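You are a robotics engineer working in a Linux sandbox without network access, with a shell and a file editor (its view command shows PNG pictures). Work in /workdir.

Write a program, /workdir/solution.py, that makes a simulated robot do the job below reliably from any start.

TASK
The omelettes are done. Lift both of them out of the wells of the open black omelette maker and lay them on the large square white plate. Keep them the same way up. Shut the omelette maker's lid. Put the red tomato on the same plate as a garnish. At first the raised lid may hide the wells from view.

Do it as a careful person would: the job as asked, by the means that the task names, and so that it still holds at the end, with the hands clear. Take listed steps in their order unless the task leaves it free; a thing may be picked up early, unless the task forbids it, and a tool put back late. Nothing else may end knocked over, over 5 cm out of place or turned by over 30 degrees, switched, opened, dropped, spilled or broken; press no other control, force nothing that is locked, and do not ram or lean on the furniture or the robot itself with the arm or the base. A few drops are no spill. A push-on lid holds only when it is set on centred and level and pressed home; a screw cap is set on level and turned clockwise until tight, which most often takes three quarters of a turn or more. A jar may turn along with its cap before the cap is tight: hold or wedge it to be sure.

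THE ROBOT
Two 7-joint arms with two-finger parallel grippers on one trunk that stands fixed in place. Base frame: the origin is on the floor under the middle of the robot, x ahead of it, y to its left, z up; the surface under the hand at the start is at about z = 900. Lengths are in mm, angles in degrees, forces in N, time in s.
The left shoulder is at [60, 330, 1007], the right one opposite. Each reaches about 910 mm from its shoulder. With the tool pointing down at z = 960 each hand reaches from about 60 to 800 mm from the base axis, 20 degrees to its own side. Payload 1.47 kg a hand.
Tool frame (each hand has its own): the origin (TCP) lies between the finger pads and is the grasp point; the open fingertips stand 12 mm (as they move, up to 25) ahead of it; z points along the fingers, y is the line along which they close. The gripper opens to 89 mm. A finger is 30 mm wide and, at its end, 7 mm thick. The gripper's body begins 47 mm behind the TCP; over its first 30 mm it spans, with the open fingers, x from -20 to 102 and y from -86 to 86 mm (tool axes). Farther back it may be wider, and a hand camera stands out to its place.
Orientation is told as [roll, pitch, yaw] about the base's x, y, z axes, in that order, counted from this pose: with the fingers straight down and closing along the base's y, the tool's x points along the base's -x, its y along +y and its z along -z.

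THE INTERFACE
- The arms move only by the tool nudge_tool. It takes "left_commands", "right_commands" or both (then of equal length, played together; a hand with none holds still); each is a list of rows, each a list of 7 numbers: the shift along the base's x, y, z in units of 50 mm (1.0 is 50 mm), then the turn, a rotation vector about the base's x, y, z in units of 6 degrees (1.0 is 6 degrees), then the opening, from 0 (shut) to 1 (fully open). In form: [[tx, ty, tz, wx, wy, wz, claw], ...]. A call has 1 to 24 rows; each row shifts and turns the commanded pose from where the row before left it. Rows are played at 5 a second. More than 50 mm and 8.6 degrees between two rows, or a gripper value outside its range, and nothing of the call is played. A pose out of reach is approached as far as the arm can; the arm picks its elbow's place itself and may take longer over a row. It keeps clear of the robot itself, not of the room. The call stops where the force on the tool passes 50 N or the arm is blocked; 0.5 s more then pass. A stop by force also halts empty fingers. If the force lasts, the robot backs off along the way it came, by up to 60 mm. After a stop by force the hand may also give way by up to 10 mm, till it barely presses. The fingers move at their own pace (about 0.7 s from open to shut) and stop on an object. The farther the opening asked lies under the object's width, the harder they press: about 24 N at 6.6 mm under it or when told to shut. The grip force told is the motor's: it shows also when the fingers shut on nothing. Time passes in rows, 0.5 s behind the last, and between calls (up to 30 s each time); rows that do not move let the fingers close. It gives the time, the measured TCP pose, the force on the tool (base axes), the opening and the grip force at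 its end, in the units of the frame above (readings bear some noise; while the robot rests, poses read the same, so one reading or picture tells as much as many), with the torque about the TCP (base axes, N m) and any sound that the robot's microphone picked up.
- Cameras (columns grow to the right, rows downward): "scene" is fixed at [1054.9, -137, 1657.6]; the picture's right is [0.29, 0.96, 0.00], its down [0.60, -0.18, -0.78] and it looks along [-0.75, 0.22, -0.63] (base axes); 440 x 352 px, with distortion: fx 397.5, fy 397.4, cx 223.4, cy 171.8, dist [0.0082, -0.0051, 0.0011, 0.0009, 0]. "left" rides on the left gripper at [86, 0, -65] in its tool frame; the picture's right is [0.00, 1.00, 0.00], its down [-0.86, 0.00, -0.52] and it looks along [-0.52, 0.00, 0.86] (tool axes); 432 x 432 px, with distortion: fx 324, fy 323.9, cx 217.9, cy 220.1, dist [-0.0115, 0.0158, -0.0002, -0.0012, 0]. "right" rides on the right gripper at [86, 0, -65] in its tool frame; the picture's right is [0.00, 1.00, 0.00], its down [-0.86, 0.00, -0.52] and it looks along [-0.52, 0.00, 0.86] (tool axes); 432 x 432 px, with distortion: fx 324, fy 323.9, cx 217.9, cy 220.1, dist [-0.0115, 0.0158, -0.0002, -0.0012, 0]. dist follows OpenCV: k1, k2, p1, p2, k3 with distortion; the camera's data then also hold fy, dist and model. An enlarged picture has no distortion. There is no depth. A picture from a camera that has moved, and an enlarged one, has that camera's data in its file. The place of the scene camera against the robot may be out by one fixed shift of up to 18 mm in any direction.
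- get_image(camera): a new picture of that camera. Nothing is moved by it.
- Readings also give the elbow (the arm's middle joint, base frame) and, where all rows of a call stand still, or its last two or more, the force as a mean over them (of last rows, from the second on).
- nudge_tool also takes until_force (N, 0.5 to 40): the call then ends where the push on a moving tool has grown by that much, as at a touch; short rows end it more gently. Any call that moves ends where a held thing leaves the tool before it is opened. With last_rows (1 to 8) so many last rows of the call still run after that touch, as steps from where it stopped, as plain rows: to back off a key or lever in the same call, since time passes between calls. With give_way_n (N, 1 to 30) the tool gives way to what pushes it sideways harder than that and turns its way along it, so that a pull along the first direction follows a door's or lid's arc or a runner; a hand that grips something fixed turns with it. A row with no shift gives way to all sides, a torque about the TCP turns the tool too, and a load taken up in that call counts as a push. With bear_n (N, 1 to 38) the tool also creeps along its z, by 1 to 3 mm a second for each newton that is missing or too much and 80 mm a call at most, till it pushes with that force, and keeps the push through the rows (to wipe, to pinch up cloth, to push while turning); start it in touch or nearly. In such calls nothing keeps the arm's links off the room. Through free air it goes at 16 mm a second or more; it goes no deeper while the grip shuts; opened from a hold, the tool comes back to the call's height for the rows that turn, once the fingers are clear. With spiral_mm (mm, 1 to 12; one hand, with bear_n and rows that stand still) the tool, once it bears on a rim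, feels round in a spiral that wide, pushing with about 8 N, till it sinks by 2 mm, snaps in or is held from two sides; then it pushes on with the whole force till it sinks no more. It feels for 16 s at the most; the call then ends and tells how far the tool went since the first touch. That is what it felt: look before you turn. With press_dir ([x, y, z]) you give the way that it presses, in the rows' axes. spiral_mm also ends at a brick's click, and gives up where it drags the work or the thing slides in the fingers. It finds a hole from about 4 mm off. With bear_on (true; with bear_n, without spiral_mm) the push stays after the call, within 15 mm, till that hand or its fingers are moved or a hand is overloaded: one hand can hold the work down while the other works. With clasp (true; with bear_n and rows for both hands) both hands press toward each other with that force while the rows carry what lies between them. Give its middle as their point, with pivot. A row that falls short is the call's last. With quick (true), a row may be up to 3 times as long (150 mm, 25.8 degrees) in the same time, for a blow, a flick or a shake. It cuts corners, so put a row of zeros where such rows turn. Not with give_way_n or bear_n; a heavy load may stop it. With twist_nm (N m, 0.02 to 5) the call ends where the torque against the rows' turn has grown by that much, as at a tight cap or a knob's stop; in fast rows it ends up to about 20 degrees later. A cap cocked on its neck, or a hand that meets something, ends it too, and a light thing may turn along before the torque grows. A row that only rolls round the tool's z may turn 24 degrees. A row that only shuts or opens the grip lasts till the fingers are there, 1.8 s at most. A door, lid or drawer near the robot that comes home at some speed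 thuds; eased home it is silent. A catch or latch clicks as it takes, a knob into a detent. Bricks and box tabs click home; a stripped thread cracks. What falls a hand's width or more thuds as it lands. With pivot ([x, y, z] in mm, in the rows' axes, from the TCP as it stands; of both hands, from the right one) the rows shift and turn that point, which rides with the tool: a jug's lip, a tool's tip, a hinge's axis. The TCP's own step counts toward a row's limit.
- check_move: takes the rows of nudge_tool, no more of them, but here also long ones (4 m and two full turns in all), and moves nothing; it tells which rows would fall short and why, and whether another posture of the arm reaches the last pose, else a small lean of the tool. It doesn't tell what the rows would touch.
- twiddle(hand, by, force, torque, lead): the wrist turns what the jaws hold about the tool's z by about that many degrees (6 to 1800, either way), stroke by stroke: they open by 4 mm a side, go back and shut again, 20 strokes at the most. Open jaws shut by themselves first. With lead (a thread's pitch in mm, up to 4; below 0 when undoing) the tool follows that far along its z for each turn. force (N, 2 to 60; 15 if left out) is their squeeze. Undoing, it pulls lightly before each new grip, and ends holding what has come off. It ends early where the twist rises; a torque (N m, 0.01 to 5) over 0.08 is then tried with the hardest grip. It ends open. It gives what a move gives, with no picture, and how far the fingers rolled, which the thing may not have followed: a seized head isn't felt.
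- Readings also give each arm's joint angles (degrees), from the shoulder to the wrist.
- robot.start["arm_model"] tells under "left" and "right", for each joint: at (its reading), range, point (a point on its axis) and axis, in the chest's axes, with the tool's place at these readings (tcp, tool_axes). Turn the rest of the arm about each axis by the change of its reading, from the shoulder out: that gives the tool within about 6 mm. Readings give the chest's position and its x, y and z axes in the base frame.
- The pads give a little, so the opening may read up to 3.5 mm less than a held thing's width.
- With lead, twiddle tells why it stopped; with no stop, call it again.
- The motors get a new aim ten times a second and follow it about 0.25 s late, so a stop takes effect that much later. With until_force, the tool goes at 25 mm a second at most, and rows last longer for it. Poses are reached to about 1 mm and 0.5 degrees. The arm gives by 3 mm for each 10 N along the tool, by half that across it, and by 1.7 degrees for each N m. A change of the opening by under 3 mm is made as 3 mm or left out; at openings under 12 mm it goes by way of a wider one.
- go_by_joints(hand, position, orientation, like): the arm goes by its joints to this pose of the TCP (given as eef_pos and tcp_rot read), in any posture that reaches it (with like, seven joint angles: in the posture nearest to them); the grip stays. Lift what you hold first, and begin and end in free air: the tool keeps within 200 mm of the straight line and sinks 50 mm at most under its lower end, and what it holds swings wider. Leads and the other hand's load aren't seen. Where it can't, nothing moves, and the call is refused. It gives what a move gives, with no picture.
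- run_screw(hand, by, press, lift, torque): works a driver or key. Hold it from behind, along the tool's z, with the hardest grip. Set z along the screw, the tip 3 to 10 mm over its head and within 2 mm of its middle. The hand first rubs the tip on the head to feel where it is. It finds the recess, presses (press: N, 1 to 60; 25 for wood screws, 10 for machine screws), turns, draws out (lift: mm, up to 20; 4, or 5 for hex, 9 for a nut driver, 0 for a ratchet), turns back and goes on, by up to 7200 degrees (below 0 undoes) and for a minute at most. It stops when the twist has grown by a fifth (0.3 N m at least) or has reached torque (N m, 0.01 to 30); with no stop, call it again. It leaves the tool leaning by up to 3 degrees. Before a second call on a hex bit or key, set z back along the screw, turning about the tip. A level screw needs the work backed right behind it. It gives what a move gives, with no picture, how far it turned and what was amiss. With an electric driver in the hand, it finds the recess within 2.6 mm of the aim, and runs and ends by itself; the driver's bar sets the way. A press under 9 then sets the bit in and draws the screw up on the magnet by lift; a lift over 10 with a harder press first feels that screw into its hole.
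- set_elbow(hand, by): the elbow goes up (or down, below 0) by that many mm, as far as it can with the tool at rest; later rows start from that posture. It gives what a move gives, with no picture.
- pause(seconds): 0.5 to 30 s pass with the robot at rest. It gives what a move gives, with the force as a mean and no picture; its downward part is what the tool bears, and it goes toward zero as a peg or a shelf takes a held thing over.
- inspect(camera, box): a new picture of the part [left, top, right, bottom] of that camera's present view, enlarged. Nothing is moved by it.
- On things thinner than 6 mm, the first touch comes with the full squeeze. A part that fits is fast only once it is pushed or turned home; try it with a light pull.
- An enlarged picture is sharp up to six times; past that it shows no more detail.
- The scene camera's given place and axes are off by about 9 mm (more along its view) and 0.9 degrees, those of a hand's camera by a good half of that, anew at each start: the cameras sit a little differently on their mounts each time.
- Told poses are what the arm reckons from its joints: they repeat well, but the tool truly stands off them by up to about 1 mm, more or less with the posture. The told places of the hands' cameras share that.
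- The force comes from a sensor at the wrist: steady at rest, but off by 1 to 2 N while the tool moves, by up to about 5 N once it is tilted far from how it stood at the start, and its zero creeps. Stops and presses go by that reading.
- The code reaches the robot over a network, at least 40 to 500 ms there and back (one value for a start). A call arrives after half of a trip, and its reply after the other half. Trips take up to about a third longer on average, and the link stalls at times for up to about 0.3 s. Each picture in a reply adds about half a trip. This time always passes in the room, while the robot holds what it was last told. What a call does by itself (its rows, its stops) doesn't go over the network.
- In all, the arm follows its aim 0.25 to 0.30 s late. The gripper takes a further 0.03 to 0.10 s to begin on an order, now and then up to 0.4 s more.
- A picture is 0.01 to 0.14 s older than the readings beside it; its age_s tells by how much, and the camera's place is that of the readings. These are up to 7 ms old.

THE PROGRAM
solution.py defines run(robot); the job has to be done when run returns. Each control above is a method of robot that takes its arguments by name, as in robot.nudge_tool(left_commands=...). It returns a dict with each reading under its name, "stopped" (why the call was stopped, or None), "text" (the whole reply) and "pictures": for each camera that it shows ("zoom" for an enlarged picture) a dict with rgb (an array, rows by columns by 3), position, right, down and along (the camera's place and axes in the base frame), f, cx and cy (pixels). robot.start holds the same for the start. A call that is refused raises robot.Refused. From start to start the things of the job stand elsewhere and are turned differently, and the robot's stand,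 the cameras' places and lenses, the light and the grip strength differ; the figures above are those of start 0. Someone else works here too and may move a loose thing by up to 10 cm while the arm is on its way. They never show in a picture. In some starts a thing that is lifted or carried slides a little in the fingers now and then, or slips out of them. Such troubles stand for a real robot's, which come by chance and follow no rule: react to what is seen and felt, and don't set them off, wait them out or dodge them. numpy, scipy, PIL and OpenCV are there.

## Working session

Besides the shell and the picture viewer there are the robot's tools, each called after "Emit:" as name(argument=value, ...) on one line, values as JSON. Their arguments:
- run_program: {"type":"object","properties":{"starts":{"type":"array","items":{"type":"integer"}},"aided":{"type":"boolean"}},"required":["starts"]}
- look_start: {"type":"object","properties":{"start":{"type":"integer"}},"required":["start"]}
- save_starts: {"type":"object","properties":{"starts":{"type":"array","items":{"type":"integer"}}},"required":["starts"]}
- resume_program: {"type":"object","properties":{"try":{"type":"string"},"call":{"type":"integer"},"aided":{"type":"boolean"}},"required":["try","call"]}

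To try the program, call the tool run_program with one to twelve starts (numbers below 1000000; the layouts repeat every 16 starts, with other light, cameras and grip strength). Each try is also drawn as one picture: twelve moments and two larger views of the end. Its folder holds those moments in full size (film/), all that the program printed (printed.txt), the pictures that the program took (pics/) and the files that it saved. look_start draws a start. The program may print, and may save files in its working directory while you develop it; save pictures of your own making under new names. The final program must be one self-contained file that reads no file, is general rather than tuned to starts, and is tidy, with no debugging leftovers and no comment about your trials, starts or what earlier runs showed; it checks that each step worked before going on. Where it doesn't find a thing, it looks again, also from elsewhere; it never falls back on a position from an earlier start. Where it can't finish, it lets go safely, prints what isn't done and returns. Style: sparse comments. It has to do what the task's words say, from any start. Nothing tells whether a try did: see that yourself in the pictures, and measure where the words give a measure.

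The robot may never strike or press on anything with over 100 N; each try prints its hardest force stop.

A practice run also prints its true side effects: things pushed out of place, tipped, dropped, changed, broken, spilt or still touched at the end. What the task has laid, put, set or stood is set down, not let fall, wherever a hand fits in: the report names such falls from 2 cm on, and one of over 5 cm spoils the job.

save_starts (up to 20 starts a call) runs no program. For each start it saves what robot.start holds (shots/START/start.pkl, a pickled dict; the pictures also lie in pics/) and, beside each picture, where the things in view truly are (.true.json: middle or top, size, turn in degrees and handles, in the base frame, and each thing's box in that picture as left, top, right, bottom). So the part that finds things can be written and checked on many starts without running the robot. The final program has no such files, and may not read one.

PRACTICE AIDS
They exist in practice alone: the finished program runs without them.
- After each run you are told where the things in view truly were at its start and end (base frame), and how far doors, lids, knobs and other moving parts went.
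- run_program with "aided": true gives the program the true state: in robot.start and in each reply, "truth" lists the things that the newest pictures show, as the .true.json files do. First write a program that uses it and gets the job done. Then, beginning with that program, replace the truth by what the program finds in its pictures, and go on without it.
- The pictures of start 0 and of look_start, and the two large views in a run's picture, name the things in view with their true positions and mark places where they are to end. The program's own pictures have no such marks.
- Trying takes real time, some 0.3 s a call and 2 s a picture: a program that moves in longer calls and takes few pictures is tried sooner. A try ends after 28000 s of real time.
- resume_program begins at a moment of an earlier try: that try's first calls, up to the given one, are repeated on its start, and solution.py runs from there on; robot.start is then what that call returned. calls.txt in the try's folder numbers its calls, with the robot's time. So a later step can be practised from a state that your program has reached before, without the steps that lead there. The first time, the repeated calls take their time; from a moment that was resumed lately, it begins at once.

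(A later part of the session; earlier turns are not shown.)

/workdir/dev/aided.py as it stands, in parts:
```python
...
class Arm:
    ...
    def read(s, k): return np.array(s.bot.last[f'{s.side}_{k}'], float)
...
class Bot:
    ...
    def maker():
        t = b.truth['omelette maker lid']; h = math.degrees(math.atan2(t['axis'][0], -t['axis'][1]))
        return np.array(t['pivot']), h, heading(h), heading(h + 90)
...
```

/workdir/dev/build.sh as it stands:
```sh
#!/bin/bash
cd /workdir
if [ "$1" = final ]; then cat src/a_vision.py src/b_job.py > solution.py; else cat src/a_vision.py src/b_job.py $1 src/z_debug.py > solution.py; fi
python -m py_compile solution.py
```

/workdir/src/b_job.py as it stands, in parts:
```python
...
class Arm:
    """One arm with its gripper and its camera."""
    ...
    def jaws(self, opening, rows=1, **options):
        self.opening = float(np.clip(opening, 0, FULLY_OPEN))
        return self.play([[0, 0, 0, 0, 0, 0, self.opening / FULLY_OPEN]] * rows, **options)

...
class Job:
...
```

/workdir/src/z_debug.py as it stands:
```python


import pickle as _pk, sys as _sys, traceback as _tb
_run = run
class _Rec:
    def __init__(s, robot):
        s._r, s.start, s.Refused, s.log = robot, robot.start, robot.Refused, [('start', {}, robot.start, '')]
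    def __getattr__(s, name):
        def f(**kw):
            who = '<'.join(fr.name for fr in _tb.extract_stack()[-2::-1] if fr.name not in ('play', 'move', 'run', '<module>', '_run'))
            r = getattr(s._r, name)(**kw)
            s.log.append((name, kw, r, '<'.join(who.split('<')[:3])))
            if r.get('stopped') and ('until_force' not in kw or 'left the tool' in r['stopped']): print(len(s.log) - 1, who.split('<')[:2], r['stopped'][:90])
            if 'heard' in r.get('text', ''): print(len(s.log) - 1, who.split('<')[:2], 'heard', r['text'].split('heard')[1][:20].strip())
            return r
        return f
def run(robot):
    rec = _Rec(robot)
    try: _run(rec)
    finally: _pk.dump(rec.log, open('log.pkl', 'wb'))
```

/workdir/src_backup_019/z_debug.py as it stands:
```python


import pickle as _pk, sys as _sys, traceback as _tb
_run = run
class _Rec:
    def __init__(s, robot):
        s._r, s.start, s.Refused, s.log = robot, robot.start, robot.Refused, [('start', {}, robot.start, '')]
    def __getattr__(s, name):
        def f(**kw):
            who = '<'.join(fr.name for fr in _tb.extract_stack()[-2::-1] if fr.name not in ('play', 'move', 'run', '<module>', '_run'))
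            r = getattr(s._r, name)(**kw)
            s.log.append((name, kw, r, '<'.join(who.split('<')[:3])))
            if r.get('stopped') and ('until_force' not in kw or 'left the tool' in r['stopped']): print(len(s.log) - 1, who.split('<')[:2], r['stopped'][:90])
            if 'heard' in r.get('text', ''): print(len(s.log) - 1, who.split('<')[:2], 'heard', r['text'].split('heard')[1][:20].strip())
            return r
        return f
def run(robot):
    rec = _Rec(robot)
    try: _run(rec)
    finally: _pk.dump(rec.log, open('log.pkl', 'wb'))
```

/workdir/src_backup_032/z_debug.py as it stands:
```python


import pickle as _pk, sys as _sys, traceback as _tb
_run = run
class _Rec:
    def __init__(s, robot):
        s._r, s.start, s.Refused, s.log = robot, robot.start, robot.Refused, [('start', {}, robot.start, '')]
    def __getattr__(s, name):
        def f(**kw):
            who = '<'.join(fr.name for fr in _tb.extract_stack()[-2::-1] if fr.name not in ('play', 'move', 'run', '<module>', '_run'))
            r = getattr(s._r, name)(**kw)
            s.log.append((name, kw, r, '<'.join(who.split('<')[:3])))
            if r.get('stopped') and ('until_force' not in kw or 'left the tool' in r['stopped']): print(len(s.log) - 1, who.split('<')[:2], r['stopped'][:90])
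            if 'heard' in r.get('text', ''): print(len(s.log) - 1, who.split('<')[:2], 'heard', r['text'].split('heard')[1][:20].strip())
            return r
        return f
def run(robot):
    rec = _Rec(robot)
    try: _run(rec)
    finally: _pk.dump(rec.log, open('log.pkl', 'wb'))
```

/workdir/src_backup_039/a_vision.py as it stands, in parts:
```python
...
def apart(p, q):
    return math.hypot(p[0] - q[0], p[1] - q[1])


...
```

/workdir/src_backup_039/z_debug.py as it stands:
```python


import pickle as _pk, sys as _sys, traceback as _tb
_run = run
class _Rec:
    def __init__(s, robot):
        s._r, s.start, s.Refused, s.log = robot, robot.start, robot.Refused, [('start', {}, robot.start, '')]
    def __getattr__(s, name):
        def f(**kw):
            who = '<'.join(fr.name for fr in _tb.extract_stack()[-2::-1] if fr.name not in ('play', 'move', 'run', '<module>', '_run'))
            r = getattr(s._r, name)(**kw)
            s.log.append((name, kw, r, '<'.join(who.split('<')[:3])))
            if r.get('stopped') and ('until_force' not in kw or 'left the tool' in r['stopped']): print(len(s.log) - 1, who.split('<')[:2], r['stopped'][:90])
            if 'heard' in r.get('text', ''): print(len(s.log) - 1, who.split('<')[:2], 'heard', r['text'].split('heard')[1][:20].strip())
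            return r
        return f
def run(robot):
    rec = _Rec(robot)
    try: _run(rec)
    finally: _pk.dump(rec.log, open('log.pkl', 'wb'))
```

Emit:
run_program(starts=[100,91,58])

```text
start 100: the program ran to its end; ended at 197 s after 123 calls; force stops 0; side effects: none; picture: runs/048_start100/film.png
truly, at the start (base frame, mm): omelette middle [575.0, 162.0, 948.0]; square dinner plate middle [445.0, -34.0, 915.0], turned 89.0 degrees; omelette middle [598.0, 262.0, 948.0]; omelette maker lid middle [489.0, 233.0, 1038.0], turned to 99.0 degrees (shut 0.0, open 99.0); tomato middle [352.0, -222.0, 934.0]; omelette maker switch middle [469.0, 238.0, 1032.0], turned to -11.0 degrees (shut -11.0, open 11.0); spinach leaf middle [546.0, -177.0, 979.0], turned -167.0 degrees; spinach leaf middle [559.0, -184.0, 975.0], turned -8.0 degrees; spinach leaf middle [554.0, -203.0, 968.0], turned -20.0 degrees; spinach leaf middle [564.0, -185.0, 970.0], turned -38.0 degrees; spinach leaf middle [571.0, -215.0, 984.0], turned 131.0 degrees; spinach leaf middle [553.0, -179.0, 954.0], turned 68.0 degrees; spinach leaf middle [595.0, -179.0, 988.0], turned -95.0 degrees; spinach leaf middle [578.0, -153.0, 958.0], turned -119.0 degrees; spinach leaf middle [588.0, -189.0, 978.0], turned -87.0 degrees; spinach leaf middle [598.0, -159.0, 971.0], turned 100.0 degrees
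truly, at the end (base frame, mm): omelette middle [461.0, -76.0, 919.0]; square dinner plate middle [446.0, -34.0, 915.0], turned 89.0 degrees; omelette middle [465.0, -3.0, 919.0]; omelette maker lid middle [606.0, 208.0, 970.0], turned to -0.0 degrees (shut 0.0, open 99.0); tomato middle [405.0, -46.0, 942.0]; small whisk middle [427.0, -379.0, 982.0], turned 91.0 degrees; measuring jug middle [446.0, -365.0, 941.0], turned -112.0 degrees; spinach leaf middle [546.0, -177.0, 979.0], turned -167.0 degrees; spinach leaf middle [571.0, -215.0, 984.0], turned 131.0 degrees; spinach leaf middle [554.0, -203.0, 968.0], turned -20.0 degrees; spinach leaf middle [559.0, -184.0, 975.0], turned -8.0 degrees; spinach leaf middle [553.0, -179.0, 954.0], turned 68.0 degrees; omelette maker switch middle [604.0, 209.0, 991.0], turned to -11.0 degrees (shut -11.0, open 11.0); spinach leaf middle [566.0, -230.0, 958.0], turned 164.0 degrees; spinach leaf middle [589.0, -227.0, 977.0], turned 142.0 degrees; spinach leaf middle [582.0, -244.0, 970.0], turned 97.0 degrees
truly, parts that move: omelette maker lid turns from 0 (shut) to 99 (open) degrees: 99 at the start, -0 to 99 on the way, -0 at the end; omelette maker switch turns from -11 (shut) to 11 (open) degrees: -11 at the start, -11 to -11 on the way, -11 at the end
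F carry; F carry; F carry; F carry; F carry; 50 ['jaws', 'take_omelette'] stopped in row 1 (left hand): the held thing left the tool; the commanded pose is now the 
F carry; F carry; F carry; F carry; F carry; F lower_lid; F lower_lid; F lower_lid; F lower_lid; F lower_lid; 84 ['jaws', 'lower_lid'] heard : thud
F carry; F carry; F carry; F carry; Both omelettes and the tomato are on the plate, and the lid is shut.

start 91: the program ran to its end; ended at 223 s after 124 calls; force stops 0; side effects: none; picture: runs/048_start91/film.png
truly, at the start (base frame, mm): omelette middle [525.0, 162.0, 948.0]; square dinner plate middle [396.0, -35.0, 915.0], turned 89.0 degrees; omelette middle [548.0, 262.0, 948.0]; omelette maker lid middle [439.0, 233.0, 1038.0], turned to 99.0 degrees (shut 0.0, open 99.0); tomato middle [518.0, -374.0, 934.0]; omelette maker switch middle [419.0, 238.0, 1032.0], turned to -11.0 degrees (shut -11.0, open 11.0); small whisk middle [377.0, -379.0, 982.0], turned 91.0 degrees; measuring jug middle [396.0, -365.0, 941.0], turned -112.0 degrees; spinach leaf middle [521.0, -215.0, 984.0], turned 131.0 degrees; spinach leaf middle [496.0, -177.0, 979.0], turned -167.0 degrees; spinach leaf middle [504.0, -203.0, 968.0], turned -20.0 degrees; spinach leaf middle [532.0, -244.0, 970.0], turned 97.0 degrees; spinach leaf middle [539.0, -227.0, 977.0], turned 142.0 degrees; spinach leaf middle [509.0, -184.0, 975.0], turned -8.0 degrees; spinach leaf middle [555.0, -231.0, 984.0], turned 132.0 degrees; spinach leaf middle [516.0, -230.0, 958.0], turned 164.0 degrees
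truly, at the end (base frame, mm): omelette middle [413.0, -73.0, 919.0]; square dinner plate middle [396.0, -34.0, 915.0], turned 89.0 degrees; omelette middle [413.0, -1.0, 919.0]; omelette maker lid middle [554.0, 209.0, 970.0], turned to -0.0 degrees (shut 0.0, open 99.0); tomato middle [352.0, -43.0, 942.0]; small whisk middle [377.0, -379.0, 982.0], turned 91.0 degrees; measuring jug middle [396.0, -365.0, 941.0], turned -112.0 degrees; spinach leaf middle [496.0, -177.0, 979.0], turned -167.0 degrees; spinach leaf middle [521.0, -215.0, 984.0], turned 131.0 degrees; spinach leaf middle [504.0, -203.0, 968.0], turned -20.0 degrees; spinach leaf middle [509.0, -184.0, 975.0], turned -8.0 degrees; omelette maker switch middle [552.0, 210.0, 991.0], turned to -11.0 degrees (shut -11.0, open 11.0); spinach leaf middle [503.0, -179.0, 954.0], turned 68.0 degrees; spinach leaf middle [516.0, -230.0, 958.0], turned 164.0 degrees; spinach leaf middle [539.0, -227.0, 977.0], turned 142.0 degrees; spinach leaf middle [532.0, -244.0, 970.0], turned 97.0 degrees
truly, parts that move: omelette maker lid turns from 0 (shut) to 99 (open) degrees: 99 at the start, 0 to 99 on the way, -0 at the end; omelette maker switch turns from -11 (shut) to 11 (open) degrees: -11 at the start, -11 to -11 on the way, -11 at the end
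F carry; F carry; F carry; F carry; F lower; F lower; F lower; F carry; F carry; F lower; F lower_lid; F lower_lid; F lower_lid; F lower_lid; 87 ['jaws', 'lower_lid'] heard : thud
Both omelettes and the tomato are on the plate, and the lid is shut.

start 58: the program ran to its end; ended at 223 s after 114 calls; force stops 0; side effects: none; picture: runs/048_start58/film.png
truly, at the start (base frame, mm): omelette middle [625.0, 112.0, 948.0]; square dinner plate middle [496.0, -84.0, 915.0], turned 89.0 degrees; omelette middle [648.0, 212.0, 948.0]; omelette maker lid middle [539.0, 183.0, 1038.0], turned to 99.0 degrees (shut 0.0, open 99.0); tomato middle [449.0, -275.0, 934.0]; omelette maker switch middle [519.0, 188.0, 1032.0], turned to -11.0 degrees (shut -11.0, open 11.0); spinach leaf middle [596.0, -227.0, 979.0], turned -167.0 degrees; spinach leaf middle [609.0, -234.0, 975.0], turned -8.0 degrees; omelette maker middle [670.0, 154.0, 933.0], turned 77.0 degrees; spinach leaf middle [604.0, -253.0, 968.0], turned -20.0 degrees; spinach leaf middle [603.0, -229.0, 954.0], turned 68.0 degrees; spinach leaf middle [614.0, -235.0, 970.0], turned -38.0 degrees
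truly, at the end (base frame, mm): omelette middle [509.0, -124.0, 919.0]; square dinner plate middle [496.0, -84.0, 915.0], turned 89.0 degrees; omelette middle [512.0, -49.0, 919.0]; omelette maker lid middle [656.0, 161.0, 970.0], turned to -0.0 degrees (shut 0.0, open 99.0); tomato middle [447.0, -90.0, 942.0]; small whisk middle [477.0, -429.0, 982.0], turned 91.0 degrees; measuring jug middle [496.0, -415.0, 941.0], turned -112.0 degrees; spinach leaf middle [596.0, -227.0, 979.0], turned -167.0 degrees; spinach leaf middle [621.0, -265.0, 984.0], turned 131.0 degrees; spinach leaf middle [604.0, -253.0, 968.0], turned -20.0 degrees; spinach leaf middle [609.0, -234.0, 975.0], turned -8.0 degrees; spinach leaf middle [603.0, -229.0, 954.0], turned 68.0 degrees; omelette maker switch middle [654.0, 162.0, 991.0], turned to -11.0 degrees (shut -11.0, open 11.0); spinach leaf middle [616.0, -280.0, 958.0], turned 164.0 degrees; spinach leaf middle [639.0, -277.0, 977.0], turned 142.0 degrees; spinach leaf middle [632.0, -294.0, 970.0], turned 97.0 degrees
truly, parts that move: omelette maker lid turns from 0 (shut) to 99 (open) degrees: 99 at the start, -0 to 99 on the way, -0 at the end; omelette maker switch turns from -11 (shut) to 11 (open) degrees: -11 at the start, -11 to -11 on the way, -11 at the end
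F carry; F carry; F lower_lid; F lower_lid; F lower_lid; F lower_lid; F lower_lid; 77 ['jaws', 'lower_lid'] heard : thud
F carry; Both omelettes and the tomato are on the plate, and the lid is shut.
```

```bash
cd /workdir && cat > dev/inj_drop.py <<'EOF'


import sys as _s
_move = Arm.move
_seen, _todo = {}, None
_PLANS = [[('take_omelette', 'left', 1, 0.6), ('carry_to_plate', 'right', 1, 0.2)],
          [('carry_to_plate', 'left', 1, 0.7), ('lay_tomato', 'right', 1, 0.6)],
          [('lay_omelette', 'left', 2, 0.3), ('carry_to_plate', 'right', 1, 0.9)]]
def _inj(self, *way, **kw):
    global _todo
    if _todo is None:
        x = self.job.maker and self.job.maker.origin[0]
        if x: _todo = _PLANS[int(round((x - 468) / 50)) % 3]
    who = _s._getframe(2).f_code.co_name if _s._getframe(1).f_code.co_name == 'carry' else None
    if who and self.grip > 0.9:
        key = who, self.side
        _seen[key] = _seen.get(key, 0) + 1
        for t in _todo:
            if t[:2] == key and t[2] == _seen[key]:
                p, R = self.p, self.R
                q, Q = way[-1]
                f = t[3]
                S = Rotation.from_rotvec(f * Rotation.from_matrix(Q @ R.T).as_rotvec()).as_matrix() @ R
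                _move(self, (p + f * (q - p), S), step=kw.get('step', 35))
                o = self.opening
                self.jaws(self.width + 22, 4); self.jaws(o)
                print('INJECTED', t, self.p.round(), self.grip)
                return 'stopped: the held thing left the tool'
    return _move(self, *way, **kw)
Arm.move = _inj

_ctp = Job.carry_to_plate
_n = {}
def _moved(self, arm, *a):
    _n[arm.side] = _n.get(arm.side, 0) + 1
    if _n[arm.side] == 2:
        real = self.plate
        self.plate = self.plate + (np.array([55, -45, 0]) if arm.side == 'left' else np.array([-40, 60, 0]))
        r = _ctp(self, arm, *a)
        print('PLATE FAKED', arm.side, 'error after', round(apart(real, self.plate)), r)
        return r
    return _ctp(self, arm, *a)
Job.carry_to_plate = _moved
EOF
dev/build.sh dev/inj_drop.py
```

```text
(no output)
```

Emit:
run_program(starts=[100,91,58])

```text
start 100: the program ran to its end; ended at 221 s after 134 calls; force stops 0; side effects: none; picture: runs/049_start100/film.png
truly, at the start (base frame, mm): omelette middle [575.0, 162.0, 948.0]; square dinner plate middle [445.0, -34.0, 915.0], turned 89.0 degrees; omelette middle [598.0, 262.0, 948.0]; omelette maker lid middle [489.0, 233.0, 1038.0], turned to 99.0 degrees (shut 0.0, open 99.0); tomato middle [352.0, -222.0, 934.0]; omelette maker switch middle [469.0, 238.0, 1032.0], turned to -11.0 degrees (shut -11.0, open 11.0); spinach leaf middle [546.0, -177.0, 979.0], turned -167.0 degrees; spinach leaf middle [559.0, -184.0, 975.0], turned -8.0 degrees; spinach leaf middle [554.0, -203.0, 968.0], turned -20.0 degrees; spinach leaf middle [564.0, -185.0, 970.0], turned -38.0 degrees; spinach leaf middle [571.0, -215.0, 984.0], turned 131.0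 degrees; spinach leaf middle [553.0, -179.0, 954.0], turned 68.0 degrees; spinach leaf middle [595.0, -179.0, 988.0], turned -95.0 degrees; spinach leaf middle [578.0, -153.0, 958.0], turned -119.0 degrees; spinach leaf middle [588.0, -189.0, 978.0], turned -87.0 degrees; spinach leaf middle [598.0, -159.0, 971.0], turned 100.0 degrees
truly, at the end (base frame, mm): omelette middle [489.0, -32.0, 922.0]; square dinner plate middle [446.0, -34.0, 915.0], turned 89.0 degrees; omelette middle [450.0, 11.0, 920.0]; omelette maker lid middle [606.0, 209.0, 970.0], turned to -0.0 degrees (shut 0.0, open 99.0); tomato middle [400.0, -51.0, 941.0]; small whisk middle [427.0, -379.0, 982.0], turned 91.0 degrees; measuring jug middle [446.0, -365.0, 941.0], turned -112.0 degrees; spinach leaf middle [546.0, -177.0, 979.0], turned -167.0 degrees; spinach leaf middle [571.0, -215.0, 984.0], turned 131.0 degrees; spinach leaf middle [554.0, -203.0, 968.0], turned -20.0 degrees; spinach leaf middle [559.0, -184.0, 975.0], turned -8.0 degrees; omelette maker switch middle [604.0, 210.0, 991.0], turned to -11.0 degrees (shut -11.0, open 11.0); spinach leaf middle [553.0, -179.0, 954.0], turned 68.0 degrees; spinach leaf middle [566.0, -230.0, 958.0], turned 164.0 degrees; spinach leaf middle [589.0, -227.0, 977.0], turned 142.0 degrees; spinach leaf middle [582.0, -244.0, 970.0], turned 97.0 degrees
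truly, parts that move: omelette maker lid turns from 0 (shut) to 99 (open) degrees: 99 at the start, -0 to 99 on the way, -0 at the end; omelette maker switch turns from -11 (shut) to 11 (open) degrees: -11 at the start, -11 to -11 on the way, -11 at the end
INJECTED ('carry_to_plate', 'left', 1, 0.7) [494. -29. 980.] 0.1
PLATE FAKED left error after 0 True
76 ['jaws', 'lower_lid'] heard : thud
INJECTED ('lay_tomato', 'right', 1, 0.6) [ 351. -223.  968.] 0.1
Both omelettes and the tomato are on the plate, and the lid is shut.

start 91: the program ran to its end; ended at 292 s after 164 calls; force stops 0; side effects: none; picture: runs/049_start91/film.png
truly, at the start (base frame, mm): omelette middle [525.0, 162.0, 948.0]; square dinner plate middle [396.0, -35.0, 915.0], turned 89.0 degrees; omelette middle [548.0, 262.0, 948.0]; omelette maker lid middle [439.0, 233.0, 1038.0], turned to 99.0 degrees (shut 0.0, open 99.0); tomato middle [518.0, -374.0, 934.0]; omelette maker switch middle [419.0, 238.0, 1032.0], turned to -11.0 degrees (shut -11.0, open 11.0); small whisk middle [377.0, -379.0, 982.0], turned 91.0 degrees; measuring jug middle [396.0, -365.0, 941.0], turned -112.0 degrees; spinach leaf middle [521.0, -215.0, 984.0], turned 131.0 degrees; spinach leaf middle [496.0, -177.0, 979.0], turned -167.0 degrees; spinach leaf middle [504.0, -203.0, 968.0], turned -20.0 degrees; spinach leaf middle [532.0, -244.0, 970.0], turned 97.0 degrees; spinach leaf middle [539.0, -227.0, 977.0], turned 142.0 degrees; spinach leaf middle [509.0, -184.0, 975.0], turned -8.0 degrees; spinach leaf middle [555.0, -231.0, 984.0], turned 132.0 degrees; spinach leaf middle [516.0, -230.0, 958.0], turned 164.0 degrees
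truly, at the end (base frame, mm): omelette middle [413.0, -74.0, 919.0]; square dinner plate middle [396.0, -34.0, 915.0], turned 89.0 degrees; omelette middle [413.0, -1.0, 919.0]; omelette maker lid middle [554.0, 209.0, 970.0], turned to -0.0 degrees (shut 0.0, open 99.0); tomato middle [348.0, -48.0, 942.0]; small whisk middle [377.0, -379.0, 982.0], turned 91.0 degrees; measuring jug middle [396.0, -365.0, 941.0], turned -112.0 degrees; spinach leaf middle [496.0, -177.0, 979.0], turned -167.0 degrees; spinach leaf middle [521.0, -215.0, 984.0], turned 131.0 degrees; spinach leaf middle [504.0, -203.0, 968.0], turned -20.0 degrees; spinach leaf middle [509.0, -184.0, 975.0], turned -8.0 degrees; spinach leaf middle [514.0, -185.0, 970.0], turned -38.0 degrees; omelette maker switch middle [552.0, 210.0, 991.0], turned to -11.0 degrees (shut -11.0, open 11.0); spinach leaf middle [503.0, -179.0, 954.0], turned 68.0 degrees; spinach leaf middle [516.0, -230.0, 958.0], turned 164.0 degrees; spinach leaf middle [539.0, -227.0, 977.0], turned 142.0 degrees
truly, parts that move: omelette maker lid turns from 0 (shut) to 99 (open) degrees: 99 at the start, -0 to 99 on the way, -0 at the end; omelette maker switch turns from -11 (shut) to 11 (open) degrees: -11 at the start, -11 to -11 on the way, -11 at the end
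INJECTED ('take_omelette', 'left', 1, 0.6) [528. 164. 982.] 0.8
PLATE FAKED left error after 1 True
101 ['jaws', 'lower_lid'] heard : thud
131 ['jaws', '_inj'] heard : thud
INJECTED ('carry_to_plate', 'right', 1, 0.2) [ 484. -307. 1064.] 0.0
PLATE FAKED right error after 5 True
Both omelettes and the tomato are on the plate, and the lid is shut.

start 58: the program ran to its end; ended at 274 s after 144 calls; force stops 0; side effects: tomato was let fall 3 cm into its place; picture: runs/049_start58/film.png
truly, at the start (base frame, mm): omelette middle [625.0, 112.0, 948.0]; square dinner plate middle [496.0, -84.0, 915.0], turned 89.0 degrees; omelette middle [648.0, 212.0, 948.0]; omelette maker lid middle [539.0, 183.0, 1038.0], turned to 99.0 degrees (shut 0.0, open 99.0); tomato middle [449.0, -275.0, 934.0]; omelette maker switch middle [519.0, 188.0, 1032.0], turned to -11.0 degrees (shut -11.0, open 11.0); spinach leaf middle [596.0, -227.0, 979.0], turned -167.0 degrees; spinach leaf middle [609.0, -234.0, 975.0], turned -8.0 degrees; omelette maker middle [670.0, 154.0, 933.0], turned 77.0 degrees; spinach leaf middle [604.0, -253.0, 968.0], turned -20.0 degrees; spinach leaf middle [603.0, -229.0, 954.0], turned 68.0 degrees; spinach leaf middle [614.0, -235.0, 970.0], turned -38.0 degrees
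truly, at the end (base frame, mm): omelette middle [511.0, -122.0, 919.0]; square dinner plate middle [496.0, -83.0, 915.0], turned 90.0 degrees; omelette middle [513.0, -51.0, 919.0]; omelette maker lid middle [656.0, 159.0, 970.0], turned to -0.0 degrees (shut 0.0, open 99.0); tomato middle [449.0, -103.0, 942.0]; small whisk middle [477.0, -429.0, 982.0], turned 91.0 degrees; measuring jug middle [496.0, -415.0, 941.0], turned -112.0 degrees; spinach leaf middle [596.0, -227.0, 979.0], turned -167.0 degrees; spinach leaf middle [621.0, -265.0, 984.0], turned 131.0 degrees; spinach leaf middle [604.0, -253.0, 968.0], turned -20.0 degrees; spinach leaf middle [609.0, -234.0, 975.0], turned -8.0 degrees; spinach leaf middle [603.0, -229.0, 954.0], turned 68.0 degrees; omelette maker switch middle [654.0, 159.0, 991.0], turned to -11.0 degrees (shut -11.0, open 11.0); spinach leaf middle [616.0, -280.0, 958.0], turned 164.0 degrees; spinach leaf middle [639.0, -277.0, 977.0], turned 142.0 degrees; spinach leaf middle [632.0, -294.0, 970.0], turned 97.0 degrees
truly, parts that move: omelette maker lid turns from 0 (shut) to 99 (open) degrees: 99 at the start, -0 to 99 on the way, -0 at the end; omelette maker switch turns from -11 (shut) to 11 (open) degrees: -11 at the start, -11 to -11 on the way, -11 at the end
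INJECTED ('lay_omelette', 'left', 2, 0.3) [638. 156. 995.] 0.4
PLATE FAKED left error after 0 True
109 ['jaws', 'lower_lid'] heard : thud
INJECTED ('carry_to_plate', 'right', 1, 0.9) [ 450. -108.  986.] 0.1
Both omelettes and the tomato are on the plate, and the lid is shut.
```

```bash
cd /workdir && dev/build.sh final && cp solution.py dev/final_050.py && md5sum solution.py && wc -l solution.py && awk 'length>120' solution.py; python -m pyflakes solution.py 2>&1 | head; python - <<'EOF'
import ast,re
src=open('/workdir/solution.py').read(); t=ast.parse(src)
names=[n.name for n in ast.walk(t) if isinstance(n,(ast.FunctionDef,ast.ClassDef))]+[x.id for n in t.body if isinstance(n,ast.Assign) for tt in n.targets for x in ast.walk(tt) if isinstance(x,ast.Name)]
print('unused:',[n for n in names if len(re.findall(r'\b'+n+r'\b',src))<2])
print([l for l in src.splitlines() if 'open(' in l or 'truth' in l or 'pickle' in l])
EOF
```

```text
00d3370996e4490b8197d77fb3b966d1  solution.py
813 solution.py
python3.13: No module named pyflakes
unused: ['run']
[]
```

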